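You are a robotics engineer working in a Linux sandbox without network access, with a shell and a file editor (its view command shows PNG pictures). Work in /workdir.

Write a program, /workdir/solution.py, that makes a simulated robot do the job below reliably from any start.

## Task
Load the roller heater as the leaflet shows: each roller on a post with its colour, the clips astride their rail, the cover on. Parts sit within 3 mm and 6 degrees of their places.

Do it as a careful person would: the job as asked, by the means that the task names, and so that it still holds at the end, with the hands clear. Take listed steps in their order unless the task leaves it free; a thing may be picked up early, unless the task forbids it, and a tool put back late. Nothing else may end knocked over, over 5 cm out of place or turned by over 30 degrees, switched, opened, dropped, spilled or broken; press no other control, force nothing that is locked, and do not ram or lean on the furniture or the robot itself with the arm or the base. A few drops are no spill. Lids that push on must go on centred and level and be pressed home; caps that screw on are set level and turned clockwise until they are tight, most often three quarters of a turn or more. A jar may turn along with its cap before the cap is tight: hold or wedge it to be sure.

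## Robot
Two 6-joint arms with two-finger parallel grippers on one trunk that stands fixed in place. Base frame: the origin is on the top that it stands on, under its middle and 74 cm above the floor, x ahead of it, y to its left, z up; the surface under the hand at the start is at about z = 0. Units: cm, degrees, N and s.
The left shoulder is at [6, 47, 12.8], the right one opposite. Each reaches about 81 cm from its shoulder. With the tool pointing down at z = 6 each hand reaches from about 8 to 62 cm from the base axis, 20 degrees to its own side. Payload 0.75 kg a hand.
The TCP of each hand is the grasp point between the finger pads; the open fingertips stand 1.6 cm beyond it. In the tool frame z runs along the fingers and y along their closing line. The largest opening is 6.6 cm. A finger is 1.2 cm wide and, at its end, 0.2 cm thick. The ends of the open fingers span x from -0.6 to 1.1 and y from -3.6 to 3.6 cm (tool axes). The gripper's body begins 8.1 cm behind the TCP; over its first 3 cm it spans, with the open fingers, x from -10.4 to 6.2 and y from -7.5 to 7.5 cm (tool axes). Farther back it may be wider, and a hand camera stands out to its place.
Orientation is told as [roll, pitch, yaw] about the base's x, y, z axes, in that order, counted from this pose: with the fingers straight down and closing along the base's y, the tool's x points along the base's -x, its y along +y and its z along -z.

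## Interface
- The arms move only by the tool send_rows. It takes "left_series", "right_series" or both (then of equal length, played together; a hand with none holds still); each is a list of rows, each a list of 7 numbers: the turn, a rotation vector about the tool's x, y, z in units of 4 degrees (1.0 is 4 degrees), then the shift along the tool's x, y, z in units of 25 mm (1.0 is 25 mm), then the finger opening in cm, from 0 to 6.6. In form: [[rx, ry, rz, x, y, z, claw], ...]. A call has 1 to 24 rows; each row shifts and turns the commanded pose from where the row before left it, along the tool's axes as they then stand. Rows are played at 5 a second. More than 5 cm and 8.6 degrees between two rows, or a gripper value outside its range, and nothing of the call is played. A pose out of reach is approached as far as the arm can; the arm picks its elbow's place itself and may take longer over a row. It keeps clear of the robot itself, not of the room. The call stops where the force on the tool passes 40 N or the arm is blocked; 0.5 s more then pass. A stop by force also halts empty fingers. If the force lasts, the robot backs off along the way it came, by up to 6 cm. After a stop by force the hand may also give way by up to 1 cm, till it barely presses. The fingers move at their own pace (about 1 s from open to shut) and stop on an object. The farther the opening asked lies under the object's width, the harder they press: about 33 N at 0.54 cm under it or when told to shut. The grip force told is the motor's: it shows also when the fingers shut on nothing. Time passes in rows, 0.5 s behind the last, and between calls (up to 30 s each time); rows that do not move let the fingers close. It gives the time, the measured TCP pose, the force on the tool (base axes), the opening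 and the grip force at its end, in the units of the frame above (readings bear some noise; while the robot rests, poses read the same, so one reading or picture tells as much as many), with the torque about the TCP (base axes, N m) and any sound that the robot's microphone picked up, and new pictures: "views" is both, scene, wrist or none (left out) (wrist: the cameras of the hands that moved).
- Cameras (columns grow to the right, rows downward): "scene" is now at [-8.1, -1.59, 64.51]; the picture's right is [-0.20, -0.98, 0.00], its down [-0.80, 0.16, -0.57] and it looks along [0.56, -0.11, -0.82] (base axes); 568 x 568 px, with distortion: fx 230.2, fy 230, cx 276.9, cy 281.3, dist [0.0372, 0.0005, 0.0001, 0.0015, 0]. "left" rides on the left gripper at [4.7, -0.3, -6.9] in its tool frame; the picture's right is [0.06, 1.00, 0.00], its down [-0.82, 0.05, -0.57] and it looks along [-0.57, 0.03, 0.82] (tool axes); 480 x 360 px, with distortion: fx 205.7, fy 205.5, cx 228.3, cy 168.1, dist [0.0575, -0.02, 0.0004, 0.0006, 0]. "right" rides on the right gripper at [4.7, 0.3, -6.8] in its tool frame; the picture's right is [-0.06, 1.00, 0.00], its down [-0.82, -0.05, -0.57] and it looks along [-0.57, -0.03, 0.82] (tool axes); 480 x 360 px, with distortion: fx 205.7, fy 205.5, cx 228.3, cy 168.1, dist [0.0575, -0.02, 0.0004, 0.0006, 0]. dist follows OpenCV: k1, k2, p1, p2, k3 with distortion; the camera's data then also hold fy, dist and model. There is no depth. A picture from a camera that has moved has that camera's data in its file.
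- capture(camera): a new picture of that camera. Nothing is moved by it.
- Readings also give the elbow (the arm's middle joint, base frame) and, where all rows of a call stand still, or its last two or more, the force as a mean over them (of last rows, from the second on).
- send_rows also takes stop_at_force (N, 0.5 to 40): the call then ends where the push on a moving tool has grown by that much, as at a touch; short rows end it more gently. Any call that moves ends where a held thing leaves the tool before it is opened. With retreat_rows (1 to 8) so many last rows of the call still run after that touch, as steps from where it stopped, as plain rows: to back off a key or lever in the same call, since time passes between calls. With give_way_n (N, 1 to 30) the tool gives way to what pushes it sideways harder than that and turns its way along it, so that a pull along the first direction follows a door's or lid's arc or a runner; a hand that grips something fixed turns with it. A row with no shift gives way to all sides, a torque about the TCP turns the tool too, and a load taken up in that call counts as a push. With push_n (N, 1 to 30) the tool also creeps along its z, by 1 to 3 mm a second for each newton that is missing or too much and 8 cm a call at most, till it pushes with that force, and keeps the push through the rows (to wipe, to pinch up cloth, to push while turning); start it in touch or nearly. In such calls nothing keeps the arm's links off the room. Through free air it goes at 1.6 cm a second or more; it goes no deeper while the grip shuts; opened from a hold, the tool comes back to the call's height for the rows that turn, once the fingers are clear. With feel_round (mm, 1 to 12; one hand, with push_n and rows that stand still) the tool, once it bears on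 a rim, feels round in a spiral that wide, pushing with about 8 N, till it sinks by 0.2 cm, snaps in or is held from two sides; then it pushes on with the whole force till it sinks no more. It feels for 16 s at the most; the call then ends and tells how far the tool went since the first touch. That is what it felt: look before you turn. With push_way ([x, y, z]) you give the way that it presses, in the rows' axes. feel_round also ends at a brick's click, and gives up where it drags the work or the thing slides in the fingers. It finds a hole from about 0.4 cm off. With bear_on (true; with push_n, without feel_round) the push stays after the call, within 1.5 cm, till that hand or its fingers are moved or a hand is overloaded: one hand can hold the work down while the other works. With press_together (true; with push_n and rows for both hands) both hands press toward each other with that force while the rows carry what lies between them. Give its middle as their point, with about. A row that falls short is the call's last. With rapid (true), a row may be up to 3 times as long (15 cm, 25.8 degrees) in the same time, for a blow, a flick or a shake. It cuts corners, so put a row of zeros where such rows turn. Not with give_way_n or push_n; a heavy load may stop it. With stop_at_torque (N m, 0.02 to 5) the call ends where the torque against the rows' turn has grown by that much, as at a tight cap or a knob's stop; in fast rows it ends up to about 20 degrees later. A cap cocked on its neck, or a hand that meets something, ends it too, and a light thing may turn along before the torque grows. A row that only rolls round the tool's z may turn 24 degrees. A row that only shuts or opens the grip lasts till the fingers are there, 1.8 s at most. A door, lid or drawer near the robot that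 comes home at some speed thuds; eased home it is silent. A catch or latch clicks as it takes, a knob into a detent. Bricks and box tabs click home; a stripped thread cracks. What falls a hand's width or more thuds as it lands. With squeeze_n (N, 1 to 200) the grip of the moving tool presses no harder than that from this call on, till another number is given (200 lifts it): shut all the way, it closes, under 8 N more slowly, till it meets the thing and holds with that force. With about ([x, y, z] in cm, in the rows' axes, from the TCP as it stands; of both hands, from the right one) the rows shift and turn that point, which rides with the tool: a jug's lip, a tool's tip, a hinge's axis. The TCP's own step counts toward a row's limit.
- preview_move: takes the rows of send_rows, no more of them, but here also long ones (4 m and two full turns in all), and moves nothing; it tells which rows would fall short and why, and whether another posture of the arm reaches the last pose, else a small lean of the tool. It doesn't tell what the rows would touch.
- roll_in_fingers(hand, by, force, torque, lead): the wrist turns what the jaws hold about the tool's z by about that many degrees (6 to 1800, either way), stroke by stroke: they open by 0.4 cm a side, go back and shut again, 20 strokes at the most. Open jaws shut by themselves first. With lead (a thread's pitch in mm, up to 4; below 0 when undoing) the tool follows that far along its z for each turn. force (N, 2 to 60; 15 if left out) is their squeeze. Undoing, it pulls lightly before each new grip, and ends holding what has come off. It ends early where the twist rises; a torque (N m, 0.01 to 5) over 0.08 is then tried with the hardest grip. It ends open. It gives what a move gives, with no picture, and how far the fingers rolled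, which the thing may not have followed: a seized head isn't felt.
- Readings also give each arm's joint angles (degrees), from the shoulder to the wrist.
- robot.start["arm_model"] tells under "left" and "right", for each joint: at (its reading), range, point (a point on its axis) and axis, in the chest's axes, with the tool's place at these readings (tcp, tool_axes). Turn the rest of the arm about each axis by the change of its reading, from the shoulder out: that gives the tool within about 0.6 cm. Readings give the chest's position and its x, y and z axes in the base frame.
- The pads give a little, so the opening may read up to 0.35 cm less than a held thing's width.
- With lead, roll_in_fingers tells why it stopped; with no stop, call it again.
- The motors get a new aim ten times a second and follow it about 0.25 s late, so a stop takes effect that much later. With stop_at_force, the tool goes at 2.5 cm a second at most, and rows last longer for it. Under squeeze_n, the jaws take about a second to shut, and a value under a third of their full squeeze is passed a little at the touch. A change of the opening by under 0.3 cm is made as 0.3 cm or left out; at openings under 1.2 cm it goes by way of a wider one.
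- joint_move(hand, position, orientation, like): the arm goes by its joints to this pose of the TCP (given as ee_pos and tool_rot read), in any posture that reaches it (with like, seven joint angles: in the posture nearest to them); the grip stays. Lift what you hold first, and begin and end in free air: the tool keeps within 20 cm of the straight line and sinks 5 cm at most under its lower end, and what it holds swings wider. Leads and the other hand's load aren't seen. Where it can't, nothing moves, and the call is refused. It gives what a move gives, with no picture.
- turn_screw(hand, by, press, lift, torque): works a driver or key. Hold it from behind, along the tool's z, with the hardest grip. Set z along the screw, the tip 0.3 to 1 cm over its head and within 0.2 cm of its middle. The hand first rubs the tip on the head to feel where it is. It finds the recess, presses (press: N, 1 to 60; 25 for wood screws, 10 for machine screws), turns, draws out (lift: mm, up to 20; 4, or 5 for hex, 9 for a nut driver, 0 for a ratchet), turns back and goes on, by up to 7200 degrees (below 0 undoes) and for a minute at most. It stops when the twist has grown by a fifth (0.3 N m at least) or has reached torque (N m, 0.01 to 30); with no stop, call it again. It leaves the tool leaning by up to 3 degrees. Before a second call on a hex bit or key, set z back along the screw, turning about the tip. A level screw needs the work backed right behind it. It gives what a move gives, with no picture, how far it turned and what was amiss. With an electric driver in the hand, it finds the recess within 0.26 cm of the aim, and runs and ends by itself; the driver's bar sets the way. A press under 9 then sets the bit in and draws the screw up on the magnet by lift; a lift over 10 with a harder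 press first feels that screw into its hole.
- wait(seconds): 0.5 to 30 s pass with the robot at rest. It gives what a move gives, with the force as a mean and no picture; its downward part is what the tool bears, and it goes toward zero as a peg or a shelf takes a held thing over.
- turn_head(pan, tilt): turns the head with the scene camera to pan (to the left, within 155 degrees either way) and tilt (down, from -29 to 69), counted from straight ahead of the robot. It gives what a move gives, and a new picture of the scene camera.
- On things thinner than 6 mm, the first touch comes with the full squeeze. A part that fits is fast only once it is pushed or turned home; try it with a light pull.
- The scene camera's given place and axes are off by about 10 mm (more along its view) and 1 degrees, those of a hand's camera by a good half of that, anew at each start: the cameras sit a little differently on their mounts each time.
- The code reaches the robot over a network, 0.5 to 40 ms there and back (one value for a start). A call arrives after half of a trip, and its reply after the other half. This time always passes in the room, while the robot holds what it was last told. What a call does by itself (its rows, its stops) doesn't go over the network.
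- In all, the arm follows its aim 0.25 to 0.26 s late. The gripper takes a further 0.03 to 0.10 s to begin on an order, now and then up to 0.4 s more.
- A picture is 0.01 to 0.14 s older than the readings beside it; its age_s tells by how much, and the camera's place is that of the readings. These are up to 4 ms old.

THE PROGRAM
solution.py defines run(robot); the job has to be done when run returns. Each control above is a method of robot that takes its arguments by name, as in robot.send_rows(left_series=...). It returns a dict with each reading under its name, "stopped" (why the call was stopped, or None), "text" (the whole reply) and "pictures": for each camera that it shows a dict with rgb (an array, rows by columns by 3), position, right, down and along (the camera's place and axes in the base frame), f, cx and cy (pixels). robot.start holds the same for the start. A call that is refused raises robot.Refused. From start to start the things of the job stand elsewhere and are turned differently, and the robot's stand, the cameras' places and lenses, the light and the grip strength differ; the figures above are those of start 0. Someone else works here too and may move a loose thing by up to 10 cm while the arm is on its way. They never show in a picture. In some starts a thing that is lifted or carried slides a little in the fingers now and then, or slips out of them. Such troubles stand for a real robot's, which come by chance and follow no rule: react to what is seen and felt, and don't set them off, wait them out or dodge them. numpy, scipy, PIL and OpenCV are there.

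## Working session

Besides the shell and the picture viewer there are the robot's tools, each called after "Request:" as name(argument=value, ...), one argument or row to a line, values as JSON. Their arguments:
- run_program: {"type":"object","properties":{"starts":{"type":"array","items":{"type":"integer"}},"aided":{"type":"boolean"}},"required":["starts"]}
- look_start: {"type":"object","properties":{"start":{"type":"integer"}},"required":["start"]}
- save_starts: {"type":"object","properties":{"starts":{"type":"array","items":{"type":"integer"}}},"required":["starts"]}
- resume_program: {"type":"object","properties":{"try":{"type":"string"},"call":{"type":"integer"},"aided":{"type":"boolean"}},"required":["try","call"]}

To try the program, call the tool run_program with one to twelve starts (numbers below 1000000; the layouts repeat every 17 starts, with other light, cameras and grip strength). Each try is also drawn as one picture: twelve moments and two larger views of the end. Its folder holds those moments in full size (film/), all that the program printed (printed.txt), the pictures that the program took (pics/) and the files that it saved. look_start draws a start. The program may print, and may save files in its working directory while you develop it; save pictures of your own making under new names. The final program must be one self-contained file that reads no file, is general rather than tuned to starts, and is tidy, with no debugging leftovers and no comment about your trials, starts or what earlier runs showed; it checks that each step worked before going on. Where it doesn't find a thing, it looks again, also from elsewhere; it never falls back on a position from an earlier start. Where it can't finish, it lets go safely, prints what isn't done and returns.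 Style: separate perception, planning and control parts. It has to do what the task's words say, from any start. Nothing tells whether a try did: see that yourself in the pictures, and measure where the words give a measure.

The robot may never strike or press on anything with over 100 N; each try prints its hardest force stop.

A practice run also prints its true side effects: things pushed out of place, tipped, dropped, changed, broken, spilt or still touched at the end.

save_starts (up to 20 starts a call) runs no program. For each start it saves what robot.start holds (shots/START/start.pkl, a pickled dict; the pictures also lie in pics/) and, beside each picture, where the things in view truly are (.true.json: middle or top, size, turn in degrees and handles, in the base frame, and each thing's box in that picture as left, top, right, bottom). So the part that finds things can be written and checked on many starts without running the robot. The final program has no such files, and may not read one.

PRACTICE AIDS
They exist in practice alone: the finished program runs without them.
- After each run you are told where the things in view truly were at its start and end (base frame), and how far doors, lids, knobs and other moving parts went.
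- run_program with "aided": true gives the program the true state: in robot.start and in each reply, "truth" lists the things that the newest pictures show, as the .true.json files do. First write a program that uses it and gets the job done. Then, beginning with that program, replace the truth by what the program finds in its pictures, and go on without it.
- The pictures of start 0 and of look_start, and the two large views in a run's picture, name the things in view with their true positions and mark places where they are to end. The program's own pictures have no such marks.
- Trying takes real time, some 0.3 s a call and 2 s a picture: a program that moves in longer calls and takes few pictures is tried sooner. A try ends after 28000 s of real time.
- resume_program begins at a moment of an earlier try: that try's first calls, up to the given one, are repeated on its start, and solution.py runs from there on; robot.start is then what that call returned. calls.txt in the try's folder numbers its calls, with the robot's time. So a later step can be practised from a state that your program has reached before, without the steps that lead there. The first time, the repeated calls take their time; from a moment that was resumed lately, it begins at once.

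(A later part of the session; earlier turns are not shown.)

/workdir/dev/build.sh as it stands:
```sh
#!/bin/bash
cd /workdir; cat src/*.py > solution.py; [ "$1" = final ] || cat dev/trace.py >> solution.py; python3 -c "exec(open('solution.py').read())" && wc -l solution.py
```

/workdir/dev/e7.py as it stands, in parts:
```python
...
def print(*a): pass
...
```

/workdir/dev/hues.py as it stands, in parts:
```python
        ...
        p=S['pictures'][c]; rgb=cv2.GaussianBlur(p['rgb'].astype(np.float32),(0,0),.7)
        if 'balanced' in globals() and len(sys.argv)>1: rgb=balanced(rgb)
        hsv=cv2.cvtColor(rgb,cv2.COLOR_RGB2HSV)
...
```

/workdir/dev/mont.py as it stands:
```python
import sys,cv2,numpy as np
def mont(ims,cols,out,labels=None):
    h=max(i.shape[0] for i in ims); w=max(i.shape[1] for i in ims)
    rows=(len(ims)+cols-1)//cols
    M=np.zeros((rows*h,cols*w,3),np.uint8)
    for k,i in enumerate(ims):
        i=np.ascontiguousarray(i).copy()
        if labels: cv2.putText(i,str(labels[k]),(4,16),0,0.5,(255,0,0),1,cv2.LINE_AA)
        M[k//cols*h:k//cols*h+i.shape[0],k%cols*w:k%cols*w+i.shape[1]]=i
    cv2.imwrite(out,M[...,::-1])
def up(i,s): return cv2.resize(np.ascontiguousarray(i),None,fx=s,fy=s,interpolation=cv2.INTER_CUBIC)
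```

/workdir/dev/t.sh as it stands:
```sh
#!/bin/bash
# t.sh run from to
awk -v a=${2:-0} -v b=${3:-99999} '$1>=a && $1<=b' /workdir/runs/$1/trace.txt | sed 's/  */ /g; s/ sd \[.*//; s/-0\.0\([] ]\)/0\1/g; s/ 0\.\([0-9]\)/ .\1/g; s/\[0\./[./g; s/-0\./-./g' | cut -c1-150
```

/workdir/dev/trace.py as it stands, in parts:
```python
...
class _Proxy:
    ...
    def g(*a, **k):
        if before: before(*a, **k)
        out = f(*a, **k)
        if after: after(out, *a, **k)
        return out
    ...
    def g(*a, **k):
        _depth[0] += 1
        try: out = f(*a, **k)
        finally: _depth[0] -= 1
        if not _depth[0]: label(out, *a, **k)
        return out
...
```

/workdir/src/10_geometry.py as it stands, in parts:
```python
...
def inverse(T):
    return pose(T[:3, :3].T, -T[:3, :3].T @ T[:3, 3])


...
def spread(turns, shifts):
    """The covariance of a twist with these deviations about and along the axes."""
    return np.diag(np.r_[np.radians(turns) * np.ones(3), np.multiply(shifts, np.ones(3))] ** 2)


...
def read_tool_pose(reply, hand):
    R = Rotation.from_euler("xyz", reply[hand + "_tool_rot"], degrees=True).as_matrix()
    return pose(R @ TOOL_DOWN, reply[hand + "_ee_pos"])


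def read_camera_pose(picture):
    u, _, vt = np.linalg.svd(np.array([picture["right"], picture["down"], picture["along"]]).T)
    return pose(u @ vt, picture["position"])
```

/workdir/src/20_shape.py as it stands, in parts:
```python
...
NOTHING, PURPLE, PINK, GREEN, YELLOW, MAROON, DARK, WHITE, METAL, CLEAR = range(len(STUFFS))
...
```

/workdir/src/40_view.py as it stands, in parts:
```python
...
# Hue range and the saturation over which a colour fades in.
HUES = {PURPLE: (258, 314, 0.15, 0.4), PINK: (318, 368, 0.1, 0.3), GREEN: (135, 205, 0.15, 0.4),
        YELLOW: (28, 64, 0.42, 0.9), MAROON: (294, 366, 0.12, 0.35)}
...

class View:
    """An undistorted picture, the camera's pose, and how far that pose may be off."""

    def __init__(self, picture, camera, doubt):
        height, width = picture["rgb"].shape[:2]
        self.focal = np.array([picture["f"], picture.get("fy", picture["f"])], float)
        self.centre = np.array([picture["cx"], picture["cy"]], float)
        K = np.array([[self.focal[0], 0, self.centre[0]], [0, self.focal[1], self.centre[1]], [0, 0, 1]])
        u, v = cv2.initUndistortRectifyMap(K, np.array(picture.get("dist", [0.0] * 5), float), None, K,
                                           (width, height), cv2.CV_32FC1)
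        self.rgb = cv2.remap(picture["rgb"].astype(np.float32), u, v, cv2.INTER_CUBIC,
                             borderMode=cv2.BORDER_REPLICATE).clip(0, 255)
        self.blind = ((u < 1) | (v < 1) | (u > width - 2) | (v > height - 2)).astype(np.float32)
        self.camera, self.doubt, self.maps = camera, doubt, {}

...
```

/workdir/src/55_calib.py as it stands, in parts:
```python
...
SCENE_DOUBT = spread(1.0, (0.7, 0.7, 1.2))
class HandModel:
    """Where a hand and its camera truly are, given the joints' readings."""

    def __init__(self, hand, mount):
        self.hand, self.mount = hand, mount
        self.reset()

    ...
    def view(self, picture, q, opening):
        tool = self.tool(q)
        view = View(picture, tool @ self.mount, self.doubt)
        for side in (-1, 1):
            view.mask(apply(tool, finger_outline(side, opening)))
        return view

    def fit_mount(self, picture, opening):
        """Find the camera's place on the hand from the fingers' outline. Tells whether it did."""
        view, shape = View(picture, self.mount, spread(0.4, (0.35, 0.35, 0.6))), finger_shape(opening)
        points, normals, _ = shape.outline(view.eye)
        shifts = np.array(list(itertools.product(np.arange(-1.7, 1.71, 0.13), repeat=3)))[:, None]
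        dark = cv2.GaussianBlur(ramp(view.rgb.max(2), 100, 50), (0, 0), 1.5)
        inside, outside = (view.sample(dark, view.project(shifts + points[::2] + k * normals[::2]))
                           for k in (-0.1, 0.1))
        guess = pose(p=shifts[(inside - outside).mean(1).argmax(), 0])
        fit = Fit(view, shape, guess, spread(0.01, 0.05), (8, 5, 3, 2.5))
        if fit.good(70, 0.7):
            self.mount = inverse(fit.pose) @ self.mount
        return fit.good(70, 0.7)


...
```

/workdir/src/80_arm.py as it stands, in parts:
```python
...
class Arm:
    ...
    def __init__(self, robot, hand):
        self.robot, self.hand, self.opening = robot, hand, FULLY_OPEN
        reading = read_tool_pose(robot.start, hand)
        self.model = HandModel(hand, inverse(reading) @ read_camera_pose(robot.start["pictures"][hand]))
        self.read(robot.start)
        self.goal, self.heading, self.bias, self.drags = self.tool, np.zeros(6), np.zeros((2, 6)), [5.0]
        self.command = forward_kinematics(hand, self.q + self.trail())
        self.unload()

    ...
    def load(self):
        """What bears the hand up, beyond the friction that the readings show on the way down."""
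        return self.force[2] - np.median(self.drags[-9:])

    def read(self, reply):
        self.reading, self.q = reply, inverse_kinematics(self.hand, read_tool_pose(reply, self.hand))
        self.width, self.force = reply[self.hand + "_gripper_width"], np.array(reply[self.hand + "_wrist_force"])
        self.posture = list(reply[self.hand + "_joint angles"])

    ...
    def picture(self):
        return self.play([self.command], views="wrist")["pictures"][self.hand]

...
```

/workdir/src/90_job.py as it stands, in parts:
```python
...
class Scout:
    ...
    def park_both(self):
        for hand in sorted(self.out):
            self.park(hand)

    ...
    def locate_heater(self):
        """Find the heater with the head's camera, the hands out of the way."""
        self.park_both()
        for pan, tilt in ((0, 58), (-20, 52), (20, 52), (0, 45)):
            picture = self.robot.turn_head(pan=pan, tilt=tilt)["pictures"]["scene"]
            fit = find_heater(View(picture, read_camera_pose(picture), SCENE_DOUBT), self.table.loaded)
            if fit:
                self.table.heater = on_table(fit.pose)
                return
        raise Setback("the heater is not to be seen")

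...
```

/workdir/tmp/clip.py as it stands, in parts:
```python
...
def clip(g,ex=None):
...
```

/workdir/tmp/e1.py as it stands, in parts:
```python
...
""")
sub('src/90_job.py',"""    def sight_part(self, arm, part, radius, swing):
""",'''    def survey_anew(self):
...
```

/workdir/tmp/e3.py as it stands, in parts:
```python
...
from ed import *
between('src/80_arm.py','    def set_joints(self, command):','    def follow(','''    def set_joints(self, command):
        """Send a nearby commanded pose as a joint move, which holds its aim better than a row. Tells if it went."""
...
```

```bash
cd /workdir && python3 dev/hues.py; python3 - <<'EOF'
import numpy as np, cv2
R=np.load('/workdir/tmp/hues.npy')
np.set_printoptions(suppress=True,linewidth=150)
i=np.argsort(-np.abs(R[:,7]-1.02)-np.abs(R[:,8]-0.96))[:12]
print(R[i].round(2))
ims=[]
for s,c in R[i[:8],:2].astype(int):
    im=cv2.imread(f'/workdir/shots/{s}/pics/000_{("left","right","scene")[c]}.png'); im=cv2.resize(im,(360,270)); cv2.putText(im,f'{s} {c}',(5,20),0,.6,(0,0,255),2); ims.append(im)
cv2.imwrite('/workdir/tmp/a.png',np.vstack([np.hstack(ims[:4]),np.hstack(ims[4:])]))
EOF
```

```text
large roller         n214 [272.33 279.22 294.85 308.42 339.72] sd 9.27 given cast 5.36 [ 284.   58. -208.]
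medium roller        n192 [330.73 336.44 346.34 353.11 365.52] sd 5.19 given cast 3.03 [ 339.    4. -143.]
small roller         n203 [137.28 159.34 166.41 175.   179.33] sd 4.91 given cast 2.41 [173.   7. 159.]
roller clip          n153 [27.89 37.25 40.6  44.71 47.23] sd 2.54 given cast 1.82 [ 42. -41.   5.]
clear roller cover   n118 [297.66 305.08 326.19 336.98 361.78] sd 10.17 given cast 6.38 [ 313.   32. -210.]
white r/g            n231 [0.95 0.98 1.02 1.06 1.41] sd 0.04 given cast 0.00 [ 1.  1. -0.]
white b/g            n231 [0.77 0.92 0.96 1.   1.06] sd 0.03 given cast 0.00 [ 1. -0.  1.]
[[188.     0.   308.34 350.58 164.86    nan    nan   1.13   0.91]]
[[189.     0.   305.25 352.41 160.17    nan    nan   1.05   0.94]]
[[196.     0.   309.05 352.39 162.19    nan    nan   1.09   0.94]]
[[183.     0.   288.19 341.26 167.93    nan    nan   1.02   0.96]]
[[180.     0.   298.05 349.09 163.53  36.54    nan   1.04   0.92]]
[[186.     0.   309.37 352.53 158.47    nan    nan   1.02   0.93]]
[[195.     0.   295.23 345.93 163.36    nan    nan   1.01   0.96]]
[[135.     2.   339.72 365.52 137.28  27.89 361.78   1.41   0.77]
 [ 12.     2.   315.11 353.29 160.04  38.25 337.51   1.13   0.9 ]
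 [188.     0.   308.34 350.58 164.86    nan    nan   1.13   0.91]
 [  6.     2.   318.37 356.36 153.81  38.39 333.09   1.07   0.89]
 [ 10.     1.      nan    nan    nan    nan 302.41   1.     1.06]
 [  0.     2.   312.61 352.04 162.04  40.19 339.1    1.09   0.92]
 [ 14.     1.   277.48 335.68 177.16  46.09 300.19   0.97   1.02]
 [  4.     1.   308.58 351.55    nan  38.4  347.21   1.07   0.9 ]
 [175.     0.   272.33 332.35 179.33    nan    nan   0.97   1.01]
 [129.     0.   298.81 348.62 164.53  35.76    nan   1.08   0.92]
 [172.     2.   305.1  352.37 159.7   40.69 329.14   1.06   0.9 ]
 [148.     2.   303.15 349.08 160.69  39.08 328.38   1.07   0.92]]
```

View /workdir/tmp/a.png

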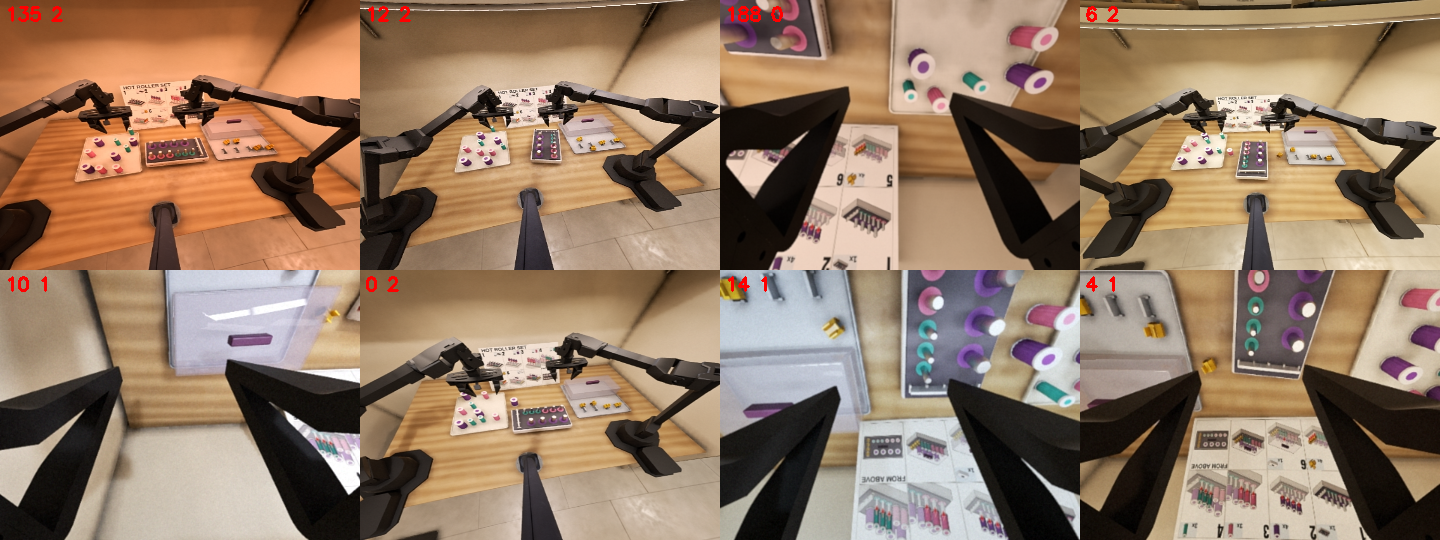

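```bash
cd /workdir && cat dev/ed.py && python3 - <<'EOF'
exec(open('/workdir/dev/ed.py').read())
import os
os.chdir('/workdir')
def S(f,a,b):
    s=open(f).read(); assert s.count(a)==1,(f,a,s.count(a)); open(f,'w').write(s.replace(a,b))
S('src/40_view.py',"PURPLE: (258, 314, 0.15, 0.4), PINK: (318, 368, 0.1, 0.3)","PURPLE: (258, 324, 0.15, 0.4), PINK: (324, 370, 0.1, 0.3)")
S('src/40_view.py','''class View:
    """An undistorted picture, the camera's pose, and how far that pose may be off."""

    def __init__(self, picture, camera, doubt):
''','''def white_balance(picture):
    """Gains for red, green and blue that take a strong colour cast out of that camera's pictures."""
    rgb = cv2.GaussianBlur(picture["rgb"].astype(np.float32), (0, 0), 0.7) + 1
    palest = rgb[rgb.min(2) >= np.percentile(rgb.min(2), 92)]
    white = np.median(palest / palest[:, 1:2], 0)
    return (np.clip(white, (0.98, 1, 0.94), (1.05, 1, 1.02)) / white).astype(np.float32)


class View:
    """An undistorted, white-balanced picture, the camera's pose, and how far that pose may be off."""

    def __init__(self, picture, gains, camera, doubt):
''')
S('src/40_view.py','''        self.rgb = cv2.remap(picture["rgb"].astype(np.float32), u, v, cv2.INTER_CUBIC,
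                             borderMode=cv2.BORDER_REPLICATE).clip(0, 255)
''','''        self.rgb = cv2.remap(picture["rgb"].astype(np.float32) * gains, u, v, cv2.INTER_CUBIC,
                             borderMode=cv2.BORDER_REPLICATE).clip(0, 255 * gains.min())
''')
S('src/55_calib.py','''    def __init__(self, hand, mount):
        self.hand, self.mount = hand, mount
''','''    def __init__(self, hand, mount, gains):
        self.hand, self.mount, self.gains = hand, mount, gains
''')
S('src/55_calib.py','View(picture, tool @ self.mount, self.doubt)','View(picture, self.gains, tool @ self.mount, self.doubt)')
S('src/55_calib.py','View(picture, self.mount, spread(0.4','View(picture, self.gains, self.mount, spread(0.4')
S('src/80_arm.py','''        reading = read_tool_pose(robot.start, hand)
        self.model = HandModel(hand, inverse(reading) @ read_camera_pose(robot.start["pictures"][hand]))
''','''        reading, picture = read_tool_pose(robot.start, hand), robot.start["pictures"][hand]
        self.model = HandModel(hand, inverse(reading) @ read_camera_pose(picture), white_balance(picture))
''')
S('src/90_job.py','''        self.park_both()
        for pan, tilt in ((0, 58), (-20, 52), (20, 52), (0, 45)):
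''','''        self.park_both()
        gains = white_balance(self.robot.start["pictures"]["scene"])
        for pan, tilt in ((0, 58), (-20, 52), (20, 52), (0, 45)):
''')
S('src/90_job.py','View(picture, read_camera_pose(picture), SCENE_DOUBT)','View(picture, gains, read_camera_pose(picture), SCENE_DOUBT)')
S('dev/hues.py',"if 'balanced' in globals() and len(sys.argv)>1: rgb=balanced(rgb)","if len(sys.argv)>1: g=white_balance(p); rgb=(rgb*g).clip(0,255*g.min())")
EOF
dev/build.sh; python3 dev/hues.py x; grep -n "View\|HandModel" dev/trace.py dev/load.py dev/replay.py dev/grab.py dev/mkresume.py; python3 -c "import numpy; print(numpy.__version__)"; ls runs 2>/dev/null | tail -8; ls
```

```text
def sub(f,a,b,n=1):
    f='/workdir/'+f; s=open(f).read(); assert s.count(a)>=1,(f,a); s=s.replace(a,b) if n==0 else s.replace(a,b,n); open(f,'w').write(s)
def between(f,a,b,new):
    f='/workdir/'+f; s=open(f).read(); i=s.index(a); j=s.index(b,i) if b else len(s); open(f,'w').write(s[:i]+new+s[j:])
2381 solution.py
large roller         n214 [272.95 279.27 294.13 305.73 315.39] sd 8.08 given cast 5.17 [ 282.   99. -233.]
medium roller        n192 [330.83 337.05 346.1  351.97 355.35] sd 4.65 given cast 2.86 [ 338.   32. -159.]
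small roller         n203 [156.93 160.55 166.53 175.   179.3 ] sd 4.15 given cast 2.37 [174.  17. 183.]
roller clip          n153 [33.37 37.44 40.64 44.61 46.35] sd 2.24 given cast 1.73 [ 42. -65.   3.]
clear roller cover   n118 [297.66 306.43 325.17 334.84 343.23] sd 8.94 given cast 6.03 [ 311.  108. -245.]
white r/g            n231 [0.98 0.98 1.02 1.05 1.05] sd 0.02 given cast 0.00 [1. 1. 0.]
white b/g            n231 [0.94 0.94 0.96 1.   1.02] sd 0.02 given cast 0.00 [ 1. -0.  1.]
[[188.     0.   296.54 347.27 167.73    nan    nan   1.05   0.94]]
[[189.     0.   305.22 352.39 160.2     nan    nan   1.05   0.94]]
[[196.     0.   305.21 351.7  162.76    nan    nan   1.05   0.94]]
[[183.     0.   288.19 341.26 167.93    nan    nan   1.02   0.96]]
[[180.     0.   296.25 348.04 164.79  36.59    nan   1.04   0.94]]
[[186.     0.   308.42 351.94 159.13    nan    nan   1.02   0.94]]
[[195.     0.   295.23 345.93 163.36    nan    nan   1.01   0.96]]
dev/load.py:45:def rawview(r,h,d=(3,.8)): p=r['pictures'][h]; return View(p,read_camera_pose(p),spread(*d))
dev/load.py:52:            if x[0]=='View': v=View.__new__(View); v.__dict__.update(x[1]); v.maps={}; return v
dev/grab.py:12:        if isinstance(x,G['View']): return ('View',{k:v for k,v in vars(x).items() if k!='maps'})
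2.3.5
057_start196
057_start197
057_start198
058_start183
058_start188
058_start189
058_start195
058_start196
dev
pics
runs
shots
solution.py
src
start0
tmp
```

```bash
cd /workdir && sed -i "s/return View(p,read_camera_pose(p),spread(\*d))/return View(p,white_balance(p),read_camera_pose(p),spread(*d))/" dev/load.py && awk 'length>120{print FILENAME": "FNR}' src/*.py; dev/build.sh; df -h /workdir | tail -1; dev/t.sh 058_start183 150 180
```

```text
2381 solution.py
/dev/vda        252G  2.9G   79G   4% /
 150 go l [27.25 .24 6.48] miss [-.1 -.1 -.1] [-.02 .03 -.05] b0.0 P0.0 F [10 -22 2] w 3.49
 151 go l [27.21 .22 5.89] miss [.2 0 .0] [.03 .05 -.11] b0.0 P0.4 F [10 -21 2] w 3.49
 152 go l [27.26 .28 5.22] miss [.1 .1 .0] [-.02 -.01 -.03] b0.3 P1.4 F [3 -5 5] w 3.49
 152 pressed to 26 N, left .07 miss [-.02 -.01] push 2 max 2
 153 go l [27.26 .25 4.98] miss [.2 .2 -.1] [-.02 .02 -.46] b0.3 P1.6 F [6 -11 20] w 3.49
 154 go l [27.26 .25 4.98] miss [.2 .2 -.1] [-.02 .02 -.38] b0.3 P5.6 F [-1 7 14] w 3.49
 154 pressed to 8 N, left .75 miss [-.02 .02] push 9 max 9
 155 go l [27.27 -.09 10.56] miss [0 0 0] [.01 .01 .01] b0.2 F [-4 10 -1] w 3.49
 156 fingers 4.19 -> 4.19
 157 go l [27.28 -.10 14.85] miss [.6 .3 .2] [-.05 .33 -.35] b0.2 F [-7 15 -7] w 4.19
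 157 CHECK_SEATED
 158 fit heater 205/226 s0.00 at [33.19 .61 .03] yaw 147.2 tilt .1 d [0 .1 0][-.01 -.02 .03]
 158 fit large purple roller 50/50 s0.79 at [27.21 .34 5.04] yaw -82.8 tilt .4 d [-.1 .4 0][-.07 -.03 .01]
 158 SEEN 3 [-.1 .4 0][-.07 -.03 .01] eye [-.2 -.1 1.0]
 158 SITS 3 [-.1 .4 0][-.06 -.03 -.03] n 1 felt -.06
 158 PLAN ('left', 'large purple roller', '[33.1 28.8 3.9]', 'grasp', 0, 'pitch 0', 'slot', None, '[14.0 -4.0 .0]', 'tilt 0', 'cost 5.8')
 158 PICK
 159 go l [33.20 28.49 14.56] miss [.1 .3 .2] [-.06 .34 -.01] b0.0 F [10 -8 2] w 5.38
 160 find large purple roller 71/73 s0.88 at [33.14 28.86 .46] yaw .0 tilt .4 d [-.1 -.4 .0][-.00 .03 -.04]
 161 go l [33.16 28.72 14.60] miss [.1 .3 .0] [-.04 .14 -.09] b0.0 F [6 -6 -1] w 5.38
 162 go l [33.09 28.79 11.32] miss [.3 .3 .0] [.02 .07 -.23] b0.0 F [2 -2 5] w 5.38
 163 go l [33.06 28.82 9.58] miss [.2 .2 -.2] [.06 .04 .03] b0.4 F [1 -1 5] w 5.38
 164 go l [33.15 28.82 8.86] miss [0 -.3 .2] [-.03 .04 -.04] b0.6 F [1 -1 5] w 5.38
 165 go l [33.17 28.85 8.22] miss [-.2 0 -.4] [-.06 .01 -.06] b0.4 F [2 -1 6] w 5.38
 166 go l [33.08 28.85 7.72] miss [-.3 -.2 -.3] [.04 .01 -.01] b0.2 F [2 -2 5] w 5.38
 167 find large purple roller NONE
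 167 SETBACK a large purple roller is not where it was
 167 PRINT a large purple roller is not where it was
 167 RECOVER
 168 go l [33.28 28.94 14.63] miss [.2 .3 .0] [-.18 -.07 -.13] b0.0 F [0 -1 -8] w 5.38
 169 SURVEY
 169 EXAMINE
 170 go l [30.11 33.43 17.12] miss [.3 .3 -.2] [-.38 .09 -.12] b0.0 F [8 -5 3] w 6.58
 172 go l [24.22 24.46 17.12] miss [.6 .1 .0] [-.13 .23 -.12] b0.0 F [-4 9 -6] w 6.58
 174 go l [31.45 27.20 17.17] miss [.2 .7 .3] [-.21 .21 -.17] b0.0 F [-8 4 -2] w 6.58
 176 go l [30.11 44.27 17.18] miss [-.5 .3 -.3] [-.18 -.03 -.18] b0.0 F [10 1 3] w 6.58
 177 fallen large purple roller 4 near [33.1 28.9 1.8] None
 177 standing large purple roller [46.6 33.0]0.03 [28.4 37.2]0.03
 177 PLAN ('left', 'large purple roller', '[28.4 37.2 3.9]', 'grasp', 0, 'pitch 0', 'slot', None, '[14.0 -4.0 .0]', 'tilt 0', 'cost 5.8')
 177 PICK
 178 go l [28.67 37.01 14.70] miss [.6 .5 .1] [-.28 .15 -.15] b0.0 F [-7 4 -2] w 5.38
 179 find large purple roller 71/73 s0.91 at [28.38 37.09 .51] yaw 0 tilt .4 d [0 -.4 0][-.00 -.07 .01]
 180 go l [28.64 36.92 14.65] miss [.2 .5 -.1] [-.28 .17 -.09] b0.0 F [5 -2 3] w 5.38
```

Request:
run_program(
  starts=[188,189,196,186,135,175],
)

```text
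start 188: the program ran to its end; ended at 792 s after 677 calls; force stops 0; side effects: none; picture: runs/062_start188/film.png
truly, at the start (base frame, cm): roller heater middle [21.5, -6.7, 4.8], turned 179.0 degrees; large roller middle [36.7, 34.7, 3.7], turned 126.0 degrees; large roller middle [34.8, 16.0, 3.7], turned -90.0 degrees; large roller middle [24.4, 24.4, 3.7], turned -171.0 degrees; large roller middle [21.3, 31.5, 3.7], turned -90.0 degrees; medium roller middle [41.2, 20.2, 3.7], turned -139.0 degrees; medium roller middle [30.8, 32.0, 3.7], turned -90.0 degrees; medium roller middle [23.7, 17.9, 3.7], turned 125.0 degrees; small roller middle [39.6, 14.7, 3.7], turned -39.0 degrees; small roller middle [37.8, 26.1, 3.7], turned 30.0 degrees; small roller middle [22.7, 9.3, 3.1], turned 76.0 degrees; roller clip middle [20.2, -31.0, 2.5], turned -142.0 degrees; roller clip middle [25.6, -35.8, 2.5], turned -45.0 degrees; roller clip middle [21.8, -40.5, 2.5], turned -90.0 degrees; roller clip middle [21.8, -46.5, 2.5], turned -90.0 degrees; clear roller cover middle [38.4, -37.5, 5.7], turned -90.0 degrees
truly, at the end (base frame, cm): roller heater middle [21.5, -6.5, 4.8], turned 180.0 degrees; large roller middle [16.7, -10.0, 8.1], turned 85.0 degrees; large roller middle [31.7, -10.1, 8.1], turned -126.0 degrees; large roller middle [21.6, -10.0, 8.1], turned 166.0 degrees; large roller middle [26.6, -10.0, 8.1], turned -102.0 degrees; medium roller middle [28.3, -2.8, 8.1], turned -92.0 degrees; medium roller middle [24.5, -2.8, 8.1], turned -111.0 degrees; medium roller middle [32.1, -2.7, 8.1], turned 85.0 degrees; small roller middle [21.0, -2.7, 8.1], turned 4.0 degrees; small roller middle [17.8, -2.8, 8.1], turned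 20.0 degrees; small roller middle [14.7, -2.7, 8.1], turned 125.0 degrees; roller clip middle [11.1, -4.9, 6.9], turned -180.0 degrees; roller clip middle [11.1, -2.0, 6.9], turned -1.0 degrees; roller clip middle [11.1, -7.9, 7.0], turned 0.0 degrees; roller clip middle [11.1, -10.9, 7.0], turned 0.0 degrees; clear roller cover middle [21.4, -6.6, 9.4], turned 180.0 degrees
calls 677 | 424 SETBACK a clip has moved | 538 SETBACK a clip has moved | 595 SETBACK a clip has moved

start 189: the program ran to its end; ended at 974 s after 766 calls; force stops 1, the hardest at 42 N; side effects: none; picture: runs/062_start189/film.png
truly, at the start (base frame, cm): roller heater middle [23.7, -7.7, 4.8], turned -155.0 degrees; large roller middle [43.0, 20.6, 3.7], turned 174.0 degrees; large roller middle [33.0, 15.5, 3.7], turned -94.0 degrees; large roller middle [25.3, 23.3, 3.7], turned 107.0 degrees; large roller middle [21.3, 31.5, 3.7], turned -90.0 degrees; medium roller middle [41.7, 26.0, 3.7], turned 83.0 degrees; medium roller middle [30.8, 32.0, 3.7], turned -90.0 degrees; medium roller middle [33.1, 8.5, 3.1], turned 4.0 degrees; small roller middle [42.1, 15.8, 3.7], turned -90.0 degrees; small roller middle [31.6, 25.2, 3.7], turned -169.0 degrees; small roller middle [25.1, 8.9, 3.1], turned 72.0 degrees; roller clip middle [26.7, -31.6, 2.5], turned -125.0 degrees; roller clip middle [25.1, -25.4, 2.5], turned 135.0 degrees; roller clip middle [21.8, -40.5, 2.5], turned -90.0 degrees; roller clip middle [21.8, -46.5, 2.5], turned -90.0 degrees; clear roller cover middle [38.4, -37.5, 5.7], turned -90.0 degrees
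truly, at the end (base frame, cm): roller heater middle [23.7, -7.7, 4.8], turned -155.0 degrees; large roller middle [25.3, -10.7, 8.1], turned 146.0 degrees; large roller middle [20.7, -12.9, 8.1], turned -109.0 degrees; large roller middle [34.4, -6.5, 8.1], turned 163.0 degrees; large roller middle [29.9, -8.7, 8.1], turned -119.0 degrees; medium roller middle [31.7, 0.2, 8.1], turned 37.0 degrees; medium roller middle [24.8, -3.0, 8.1], turned -114.0 degrees; medium roller middle [28.3, -1.4, 8.1], turned -70.0 degrees; small roller middle [18.8, -5.7, 8.1], turned -173.0 degrees; small roller middle [15.9, -7.1, 8.1], turned 115.0 degrees; small roller middle [21.6, -4.4, 8.1], turned 4.0 degrees; roller clip middle [13.5, -10.6, 7.0], turned 25.0 degrees; roller clip middle [12.3, -7.9, 7.0], turned -156.0 degrees; roller clip middle [14.8, -13.3, 7.0], turned 24.0 degrees; roller clip middle [16.2, -16.1, 6.9], turned 26.0 degrees; clear roller cover middle [23.6, -7.8, 9.4], turned -155.0 degrees
calls 766 | 145 SETBACK the left arm stopped short: stopped in row 8 (left hand): the held thing left  | 212 SETBACK the left arm stopped short: stopped in row 8 (left hand): the held thing left  | 510 SETBACK a clip has moved | 620 SETBACK a clip has moved | 685 SETBACK a clip has moved | 729 SETBACK the right arm stopped short: stopped (right hand): the force on the tool passe

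start 196: the program ran to its end; ended at 1025 s after 792 calls; force stops 1, the hardest at 41 N; side effects: none; picture: runs/062_start196/film.png
truly, at the start (base frame, cm): roller heater middle [24.3, -14.8, 4.8], turned 9.0 degrees; large roller middle [47.7, 24.7, 3.7], turned -102.0 degrees; large roller middle [27.3, 3.9, 3.1], turned 96.0 degrees; large roller middle [27.9, 19.7, 3.7], turned -7.0 degrees; large roller middle [28.1, 28.4, 3.7], turned -102.0 degrees; medium roller middle [46.0, 16.4, 3.7], turned -102.0 degrees; medium roller middle [37.5, 26.9, 3.7], turned -102.0 degrees; medium roller middle [31.5, -1.5, 3.1], turned 16.0 degrees; small roller middle [43.7, 10.1, 3.7], turned -129.0 degrees; small roller middle [42.6, 21.7, 3.7], turned -98.0 degrees; small roller middle [40.0, 0.6, 3.1], turned -27.0 degrees; roller clip middle [24.1, -31.8, 2.5], turned -125.0 degrees; roller clip middle [32.0, -37.5, 2.5], turned -153.0 degrees; roller clip middle [19.2, -54.2, 1.9], turned -88.0 degrees; roller clip middle [24.9, -41.9, 2.5], turned -11.0 degrees; clear roller cover middle [43.4, -42.5, 5.7], turned -90.0 degrees
truly, at the end (base frame, cm): roller heater middle [24.3, -14.8, 4.8], turned 9.0 degrees; large roller middle [18.6, -12.2, 8.1], turned 170.0 degrees; large roller middle [13.7, -12.9, 8.1], turned 65.0 degrees; large roller middle [23.5, -11.4, 8.1], turned 3.0 degrees; large roller middle [28.5, -10.5, 8.1], turned -131.0 degrees; medium roller middle [18.2, -19.6, 8.1], turned -163.0 degrees; medium roller middle [22.0, -18.9, 8.1], turned -113.0 degrees; medium roller middle [14.4, -20.2, 8.1], turned 38.0 degrees; small roller middle [31.6, -17.5, 8.1], turned 140.0 degrees; small roller middle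 [25.4, -18.4, 8.1], turned 162.0 degrees; small roller middle [28.5, -17.9, 8.1], turned -28.0 degrees; roller clip middle [33.9, -8.7, 6.9], turned 9.0 degrees; roller clip middle [35.3, -17.6, 6.9], turned 9.0 degrees; roller clip middle [34.8, -14.6, 6.9], turned 9.0 degrees; roller clip middle [34.4, -11.6, 7.0], turned 9.0 degrees; clear roller cover middle [24.3, -14.8, 9.4], turned -171.0 degrees
calls 792 | 751 SETBACK the right arm stopped short: stopped in row 1 (right hand): the force on the t | 759 SETBACK a cover has moved

start 186: the program ran to its end; ended at 812 s after 705 calls; force stops 0; side effects: none; picture: runs/062_start186/film.png
truly, at the start (base frame, cm): roller heater middle [30.2, -9.8, 4.8], turned -93.0 degrees; large roller middle [43.5, 24.3, 3.7], turned 24.0 degrees; large roller middle [40.6, 8.5, 3.7], turned 5.0 degrees; large roller middle [31.6, 16.4, 3.7], turned 72.0 degrees; large roller middle [26.3, 26.5, 3.7], turned -90.0 degrees; medium roller middle [24.5, 21.4, 3.7], turned 117.0 degrees; medium roller middle [35.8, 27.0, 3.7], turned -90.0 degrees; medium roller middle [23.7, 15.1, 3.7], turned -77.0 degrees; small roller middle [49.6, 9.2, 3.7], turned 80.0 degrees; small roller middle [42.0, 15.9, 3.7], turned 147.0 degrees; small roller middle [35.9, 11.3, 3.7], turned 165.0 degrees; roller clip middle [32.0, -35.7, 2.5], turned 108.0 degrees; roller clip middle [32.0, -40.7, 2.5], turned -94.0 degrees; roller clip middle [25.2, -47.6, 2.5], turned 111.0 degrees; roller clip middle [24.5, -53.3, 2.5], turned -77.0 degrees; clear roller cover middle [42.7, -42.3, 5.7], turned -93.0 degrees
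truly, at the end (base frame, cm): roller heater middle [30.2, -9.8, 4.8], turned -93.0 degrees; large roller middle [33.6, -9.8, 8.1], turned -13.0 degrees; large roller middle [33.4, -14.8, 8.1], turned -29.0 degrees; large roller middle [33.9, -4.8, 8.1], turned 84.0 degrees; large roller middle [34.2, 0.2, 8.1], turned -77.0 degrees; medium roller middle [26.6, -6.6, 8.1], turned 125.0 degrees; medium roller middle [27.0, 0.9, 8.1], turned -64.0 degrees; medium roller middle [26.8, -2.8, 8.1], turned -99.0 degrees; small roller middle [26.3, -10.0, 8.1], turned -17.0 degrees; small roller middle [26.2, -13.1, 8.1], turned 118.0 degrees; small roller middle [26.0, -16.3, 8.1], turned 163.0 degrees; roller clip middle [28.1, -20.1, 6.9], turned 87.0 degrees; roller clip middle [34.0, -20.4, 6.9], turned -93.0 degrees; roller clip middle [31.2, -20.3, 7.0], turned 87.0 degrees; roller clip middle [25.2, -19.9, 6.9], turned 86.0 degrees; clear roller cover middle [30.2, -9.7, 9.4], turned -93.0 degrees
calls 705 | 485 SETBACK a clip has moved

start 135: the program ran to its end; ended at 814 s after 726 calls; force stops 0; side effects: none; picture: runs/062_start135/film.png
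truly, at the start (base frame, cm): roller heater middle [30.2, -9.8, 4.8], turned -93.0 degrees; large roller middle [43.5, 24.3, 3.7], turned 24.0 degrees; large roller middle [40.6, 8.5, 3.7], turned 5.0 degrees; large roller middle [31.6, 16.4, 3.7], turned 72.0 degrees; large roller middle [26.3, 26.5, 3.7], turned -90.0 degrees; medium roller middle [24.5, 21.4, 3.7], turned 117.0 degrees; medium roller middle [35.8, 27.0, 3.7], turned -90.0 degrees; medium roller middle [23.7, 15.1, 3.7], turned -77.0 degrees; small roller middle [49.6, 9.2, 3.7], turned 80.0 degrees; small roller middle [42.0, 15.9, 3.7], turned 147.0 degrees; small roller middle [35.9, 11.3, 3.7], turned 165.0 degrees; roller clip middle [32.0, -35.7, 2.5], turned 108.0 degrees; roller clip middle [32.0, -40.7, 2.5], turned -94.0 degrees; roller clip middle [25.2, -47.6, 2.5], turned 111.0 degrees; roller clip middle [24.5, -53.3, 2.5], turned -77.0 degrees; clear roller cover middle [42.7, -42.3, 5.7], turned -93.0 degrees
truly, at the end (base frame, cm): roller heater middle [30.1, -9.7, 4.8], turned -94.0 degrees; large roller middle [33.6, -9.7, 8.1], turned -18.0 degrees; large roller middle [33.3, -14.7, 8.1], turned -29.0 degrees; large roller middle [33.9, -4.7, 8.1], turned 86.0 degrees; large roller middle [34.3, 0.2, 8.1], turned -75.0 degrees; medium roller middle [26.5, -6.4, 8.1], turned 130.0 degrees; medium roller middle [27.0, 1.1, 8.1], turned -74.0 degrees; medium roller middle [26.8, -2.7, 8.1], turned -100.0 degrees; small roller middle [26.3, -9.9, 8.1], turned -15.0 degrees; small roller middle [26.1, -13.1, 8.1], turned 117.0 degrees; small roller middle [25.9, -16.2, 8.1], turned 164.0 degrees; roller clip middle [25.0, -19.8, 6.9], turned 86.0 degrees; roller clip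 middle [31.0, -20.2, 7.0], turned -94.0 degrees; roller clip middle [33.9, -20.4, 7.0], turned 86.0 degrees; roller clip middle [28.0, -20.0, 7.0], turned -94.0 degrees; clear roller cover middle [30.1, -9.7, 9.4], turned -94.0 degrees
calls 726 | 436 SETBACK a clip has moved

start 175: the program ran to its end; ended at 1175 s after 858 calls; force stops 0; side effects: none; picture: runs/062_start175/film.png
truly, at the start (base frame, cm): roller heater middle [30.5, -0.4, 4.8], turned 142.0 degrees; large roller middle [46.6, 29.3, 3.7], turned -163.0 degrees; large roller middle [40.6, 18.5, 3.7], turned -40.0 degrees; large roller middle [35.6, 28.5, 3.7], turned 129.0 degrees; large roller middle [26.3, 36.5, 3.7], turned -90.0 degrees; medium roller middle [40.2, 39.9, 3.7], turned -172.0 degrees; medium roller middle [35.8, 37.0, 3.7], turned -90.0 degrees; medium roller middle [34.9, 18.7, 3.7], turned -162.0 degrees; small roller middle [49.2, 40.4, 3.7], turned -45.0 degrees; small roller middle [45.1, 34.8, 3.7], turned 17.0 degrees; small roller middle [28.5, 28.3, 3.7], turned 5.0 degrees; roller clip middle [23.6, -21.7, 2.5], turned 146.0 degrees; roller clip middle [32.0, -28.0, 2.5], turned 133.0 degrees; roller clip middle [26.4, -34.6, 2.5], turned -91.0 degrees; roller clip middle [26.2, -40.6, 2.5], turned -91.0 degrees; clear roller cover middle [43.0, -31.9, 5.7], turned -91.0 degrees
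truly, at the end (base frame, cm): roller heater middle [30.5, -0.5, 4.8], turned 142.0 degrees; large roller middle [24.5, -0.2, 8.1], turned -121.0 degrees; large roller middle [32.5, -6.4, 8.1], turned -118.0 degrees; large roller middle [36.4, -9.5, 8.1], turned 89.0 degrees; large roller middle [28.5, -3.3, 8.1], turned -163.0 degrees; medium roller middle [38.2, -1.7, 8.1], turned 158.0 degrees; medium roller middle [35.3, 0.6, 8.1], turned 175.0 degrees; medium roller middle [41.2, -3.9, 8.1], turned 171.0 degrees; small roller middle [27.5, 6.7, 8.1], turned -104.0 degrees; small roller middle [32.5, 2.8, 8.1], turned -22.0 degrees; small roller middle [30.1, 4.7, 8.1], turned -34.0 degrees; roller clip middle [25.0, 9.4, 7.0], turned 142.0 degrees; roller clip middle [19.6, 2.4, 6.9], turned 143.0 degrees; roller clip middle [23.2, 7.1, 6.9], turned -38.0 degrees; roller clip middle [21.4, 4.8, 6.9], turned -39.0 degrees; clear roller cover middle [30.6, -0.4, 9.4], turned -38.0 degrees
calls 858 | 168 SETBACK the heater is not where it was | 180 SETBACK the heater is not where it was | 196 SETBACK the heater is not where it was | 494 SETBACK a clip has moved | 594 SETBACK a clip has moved | 633 SETBACK a clip is not where it was | 655 SETBACK a clip has moved
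```

```bash
cd /workdir && ls runs | tail -14; dev/t.sh 062_start189 712 740; echo ------; dev/t.sh 062_start196 735 765
```

```text
057_start196
057_start197
057_start198
058_start183
058_start188
058_start189
058_start195
058_start196
062_start135
062_start175
062_start186
062_start188
062_start189
062_start196
 712 go r [16.21 -15.80 7.71] miss [-.4 .2 .0] [-.04 -.11 -.13] b0 L[.01 -.00 -.02] F [0 -0 4] w 1.6
 713 go r [16.17 -15.90 7.53] miss [.3 -.1 .1] [.01 -.02 .18] b0.1 L[.03 -.06 .09] F [-2 -4 -2] w 1.6
 714 go r [16.17 -15.95 7.36] miss [-.1 .1 0] [.00 .03 -.18] b-.1 L[-.01 -.02 .02] F [0 2 5] w 1.6
 715 go r [16.17 -15.97 7.06] miss [-.1 .1 0] [.01 .06 -.05] b0.1 L[-.01 .15 -.04] F [-1 -3 5] w 1.6
 716 go r [16.24 -15.94 7.05] miss [-.2 .2 0] [-.07 .02 -.24] b0.2 L[-.01 -.10 .05] F [-5 -13 5] w 1.58
 717 go r [16.23 -15.91 6.95] miss [-.1 0 .1] [-.06 -.00 -.15] b0.2 P3.8 L[-.13 -.18 -.00] F [0 -3 13] w 1.58
 718 go r [16.20 -15.91 6.72] miss [-.1 -.1 -.1] [-.03 -.00 -.02] b0.2 P6.2 L[-.13 .04 -.30] F [0 -0 13] w 1.58
 719 go r [16.20 -15.94 6.53] miss [-.2 -.1 -.1] [-.02 .03 -.06] b0.2 P6.5 L[-.14 .06 -.34] F [2 -1 12] w 1.58
 720 go r [16.20 -15.98 6.27] miss [.1 .2 0] [-.02 .07 .04] b0.2 P7.4 L[.10 .12 .17] F [1 -4 13] w 1.58
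 720 pressed to 26 N, left -.04 miss [-.02 .07] push 7 max 7
 721 go r [16.22 -15.91 5.94] miss [.3 .1 -.1] [-.04 -.01 .08] b0.2 P6.8 L[.06 -.23 .06] F [-3 -12 7] w 1.58
 722 go r [16.21 -15.90 5.81] miss [-.1 .2 0] [-.03 -.01 -.12] b0.2 P5.5 L[.04 -.02 .06] F [1 3 15] w 1.58
 723 go r [16.20 -15.92 5.76] miss [-.2 .1 .0] [-.02 .00 -.20] b0.2 P7.5 L[-.01 .01 .06] F [1 1 22] w 1.58
 724 go r [16.18 -15.91 5.76] miss [-.3 .2 .1] [-.00 -.01 -.25] b0.2 P10.7 L[.03 .02 .21] F [2 0 25] w 1.58
 725 go r [16.19 -15.93 5.74] miss [-.3 -.1 .1] [-.01 .01 -.23] b0.2 P14.8 L[-.14 .01 -.10] F [-1 -6 21] w 1.58
 726 go r [16.22 -15.98 5.69] miss [-.1 .3 -.1] [-.04 .06 -.20] b0.2 P18.5 L[.03 .06 .07] F [1 -4 26] w 1.58
 727 go r [16.25 -16.11 5.10] miss [.7 .1 -.2] [-.07 .19 .34] b0.2 P21.8 L[.05 .10 .05] F [1 3 22] w 1.58
 727 pressed to 26 N, left -.11 miss [-.07 .19] push 16 max 22
 728 go r [16.27 -16.09 5.10] miss [.2 .3 -.2] [-.09 .18 -.25] b0.2 P16.3 L[-.02 -.13 .06] F [-6 -16 21] w 1.58
 729 STOPPED stopped (right hand): the force on the tool passed its limit at 42 N (the readings are from after the stop); the commanded pose is now th
 729 SETBACK the right arm stopped short: stopped (right hand): the force on the tool passed its limit at 42 N (the readings are from after the stop);
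 729 PRINT the right arm stopped short: stopped (right hand): the force on the tool passed its limit at 42 N (the readings are from after the stop); t
 729 RECOVER
 730 fingers .0 -> 1.58
 731 fingers 2.2800000000000002 -> 2.29
 732 go r [16.30 -15.47 15.12] miss [-1.4 .4 -.2] [-.10 -.24 -.62] b0.0 F [-1 -1 -9] w 2.29
 733 CHECK_SEATED
 734 fit heater 119/129 s0.00 at [23.63 -7.41 .01] yaw -154.7 tilt .1 d [.0 .0 -.1][.02 -.02 .01]
 734 fit clip 85/92 s0.92 at [16.24 -15.99 5.24] yaw 26.5 tilt .3 d [.3 0 1.2][.05 -.10 .24]
 734 SEEN 13 [.3 0 1.2][.05 -.10 .24] eye [.1 -.3 1.0]
 735 go r [5.61 -15.95 15.86] miss [-.7 .0 -.2] [-.32 -.20 -.36] b0.0 F [1 11 3] w 6.59
 736 fit heater 86/93 s0.00 at [23.64 -7.44 -.09] yaw -154.6 tilt .2 d [-.2 -.1 0][.03 .00 -.09]
 736 fit clip 151/179 s0.91 at [16.00 -16.09 5.03] yaw 25.2 tilt 3.6 d [-.4 3.5 -.2][-.22 -.03 .13]
 736 SEEN 13 [-.4 3.5 -.2][-.22 -.03 .13] eye [-.6 -.1 .8]
 736 SITS 13 [.8 1.3 1.1][-.01 .01 -.03] n 2 felt None
 736 PLAN ('right', 'cover', '[38.6 -37.1 9.6]', 'grasp', 0, 'pitch 0', 'slot', 14, '[.0 .0 4.3]', 'tilt 0', 'cost 1.2')
 736 PICK
 737 go r [38.75 -37.25 15.31] miss [-.3 .6 0] [-.14 .13 -.16] b0.0 F [-10 -4 -5] w 3.15
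 738 find cover 146/221 s0.89 at [38.59 -37.16 .63] yaw 90.4 tilt .3 d [.2 .1 -.4][-.04 .02 .13]
 739 go r [38.95 -37.37 15.47] miss [-.1 .3 .0] [-.32 .23 -.19] b0.0 F [-10 -4 -6] w 3.15
 740 go r [38.86 -37.22 14.31] miss [-.1 .5 0] [-.23 .08 -.21] b-.1 F [3 1 6] w 3.15
------
 735 go r [25.21 -10.85 15.83] miss [-.6 .1 -.1] [-.08 -.09 -.33] b0.0 F [5 10 1] w 6.6
 736 fit heater 41/43 s0.00 at [24.30 -14.62 -.01] yaw 9.3 tilt .0 d [0 0 .2][-.12 .03 -.01]
 736 fit clip 91/97 s0.92 at [34.62 -14.47 5.11] yaw -170.1 tilt .5 d [-.5 -.1 .6][.18 .02 .11]
 736 SEEN 11 [-.5 -.1 .6][.18 .02 .11] eye [.7 .0 .7]
 736 SITS 11 [-1.1 -1.4 .8][.09 .15 .11] n 2 felt -.05
 737 go r [35.00 -14.44 14.56] miss [-.7 .0 -.4] [-.08 -.22 -.15] b0.0 F [-9 -11 -4] w 2.38
 738 fit heater 65/65 s0.00 at [24.43 -14.64 .00] yaw 9.2 tilt .0 d [0 0 .1][.01 -.00 .00]
 738 TAMP
 739 fingers .1 -> .0
 740 go r [35.05 -14.53 10.84] miss [-.4 .1 .1] [-.12 -.11 -.04] b0.0 F [0 2 4] w .0
 741 go r [34.98 -14.62 9.67] miss [-.4 .1 .1] [-.06 -.02 -.01] b0 F [2 2 5] w .0
 742 go r [34.92 -14.59 8.95] miss [.0 -.1 .1] [.01 -.05 .02] b0.2 F [2 2 5] w .0
 743 go r [34.85 -14.63 8.29] miss [.1 0 .1] [.08 -.01 -.04] b0.0 F [0 1 4] w .0
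 744 go r [34.90 -14.57 7.89] miss [.1 .2 -.1] [.03 -.07 -.30] b0.0 F [3 8 15] w .0
 745 go r [34.91 -14.57 7.88] miss [-.2 .2 -.1] [.02 -.07 -.57] b0.0 P3.3 F [2 8 21] w .0
 746 go r [34.88 -14.58 7.87] miss [-.3 .0 0] [.05 -.06 -.24] b0.0 P9.5 F [2 7 24] w .0
 747 go r [34.88 -14.58 7.86] miss [-.4 .1 -.1] [.05 -.06 -.24] b0.0 P12.1 F [-2 4 26] w .0
 748 go r [34.88 -14.58 7.86] miss [-.4 .1 -.1] [.05 -.06 -.25] b0.0 P14.7 F [-3 -1 26] w .0
 749 go r [34.89 -14.57 7.87] miss [-.4 -.2 -.1] [.04 -.07 -.26] b0.0 P17.4 F [-15 -18 22] w .0
 750 go r [34.90 -14.57 7.86] miss [-.4 -.2 -.1] [.03 -.07 -.24] b0.0 P20.2 F [-4 -2 33] w .0
 751 STOPPED stopped in row 1 (right hand): the force on the tool passed its limit at 41 N (the readings are from after the stop); the commanded pose 
 751 SETBACK the right arm stopped short: stopped in row 1 (right hand): the force on the tool passed its limit at 41 N (the readings are from after t
 751 PRINT the right arm stopped short: stopped in row 1 (right hand): the force on the tool passed its limit at 41 N (the readings are from after the
 751 RECOVER
 752 go r [35.06 -14.33 15.29] miss [-1.3 .7 0] [-.11 -.23 -.79] b0.0 F [-0 1 -7] w .0
 753 CHECK_SEATED
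 754 go r [34.49 -11.01 16.37] miss [-.6 .3 -.2] [-.08 -.16 -.07] b0.0 F [-8 -15 -5] w 2.3
 755 fit heater 85/85 s0.00 at [24.40 -14.62 -.00] yaw 9.2 tilt .1 d [.1 0 .0][-.03 .02 -.00]
 755 fit clip 26/26 s0.77 at [34.90 -14.43 5.26] yaw -170.9 tilt .7 d [.2 -.7 -.1][.01 -.01 .26]
 755 SEEN 11 [.2 -.7 -.1][.01 -.01 .26] eye [0 -.6 .8]
 756 go r [25.16 -10.92 15.81] miss [-.5 .3 .1] [-.02 -.02 -.31] b0.0 F [6 11 2] w 6.58
 757 fit heater 42/48 s0.00 at [24.29 -14.64 -.01] yaw 9.4 tilt .0 d [0 0 .2][-.14 .02 -.01]
 757 fit clip 80/89 s0.91 at [34.69 -14.47 5.04] yaw -169.7 tilt 1.0 d [-.7 .7 1.0][.11 .02 .05]
 757 SEEN 11 [-.7 .7 1.0][.11 .02 .05] eye [.7 .0 .7]
 757 SITS 11 [-.2 .0 .4][.03 .08 .02] n 2 felt None
 757 PLAN ('right', 'cover', '[43.6 -43.3 9.6]', 'grasp', 0, 'pitch 0', 'slot', 14, '[.0 .0 4.3]', 'tilt 0', 'cost 1.4')
 757 PICK
 758 go r [43.92 -43.26 15.30] miss [0 .8 -.2] [-.27 -.09 -.15] b0.0 F [-10 -0 -4] w 3.28
 759 find cover 193/268 s0.94 at [43.70 -42.23 .54] yaw 90.4 tilt .5 d [.2 -.4 -.7][1.11 -.08 .04]
 759 SETBACK a cover has moved
 759 PRINT a cover has moved
 759 RECOVER
 760 PLAN ('right', 'cover', '[43.7 -42.3 9.6]', 'grasp', 0, 'pitch 0', 'slot', 14, '[.0 .0 4.3]', 'tilt 0', 'cost 1.4')
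 760 PICK
 762 go r [43.97 -42.20 15.46] miss [-.2 .5 .5] [-.23 -.10 -.31] b0.0 F [-3 0 1] w 3.28
 763 find cover 157/225 s0.92 at [43.58 -42.24 .52] yaw 90.3 tilt .3 d [.2 .2 -.1][.06 .16 -.02]
 764 go r [43.83 -42.16 15.25] miss [.0 .1 .1] [-.22 -.04 -.12] b0.0 F [11 0 2] w 3.28
 765 go r [43.73 -42.15 14.16] miss [.0 .2 -.1] [-.12 -.05 -.22] b0 F [1 0 6] w 3.28
```

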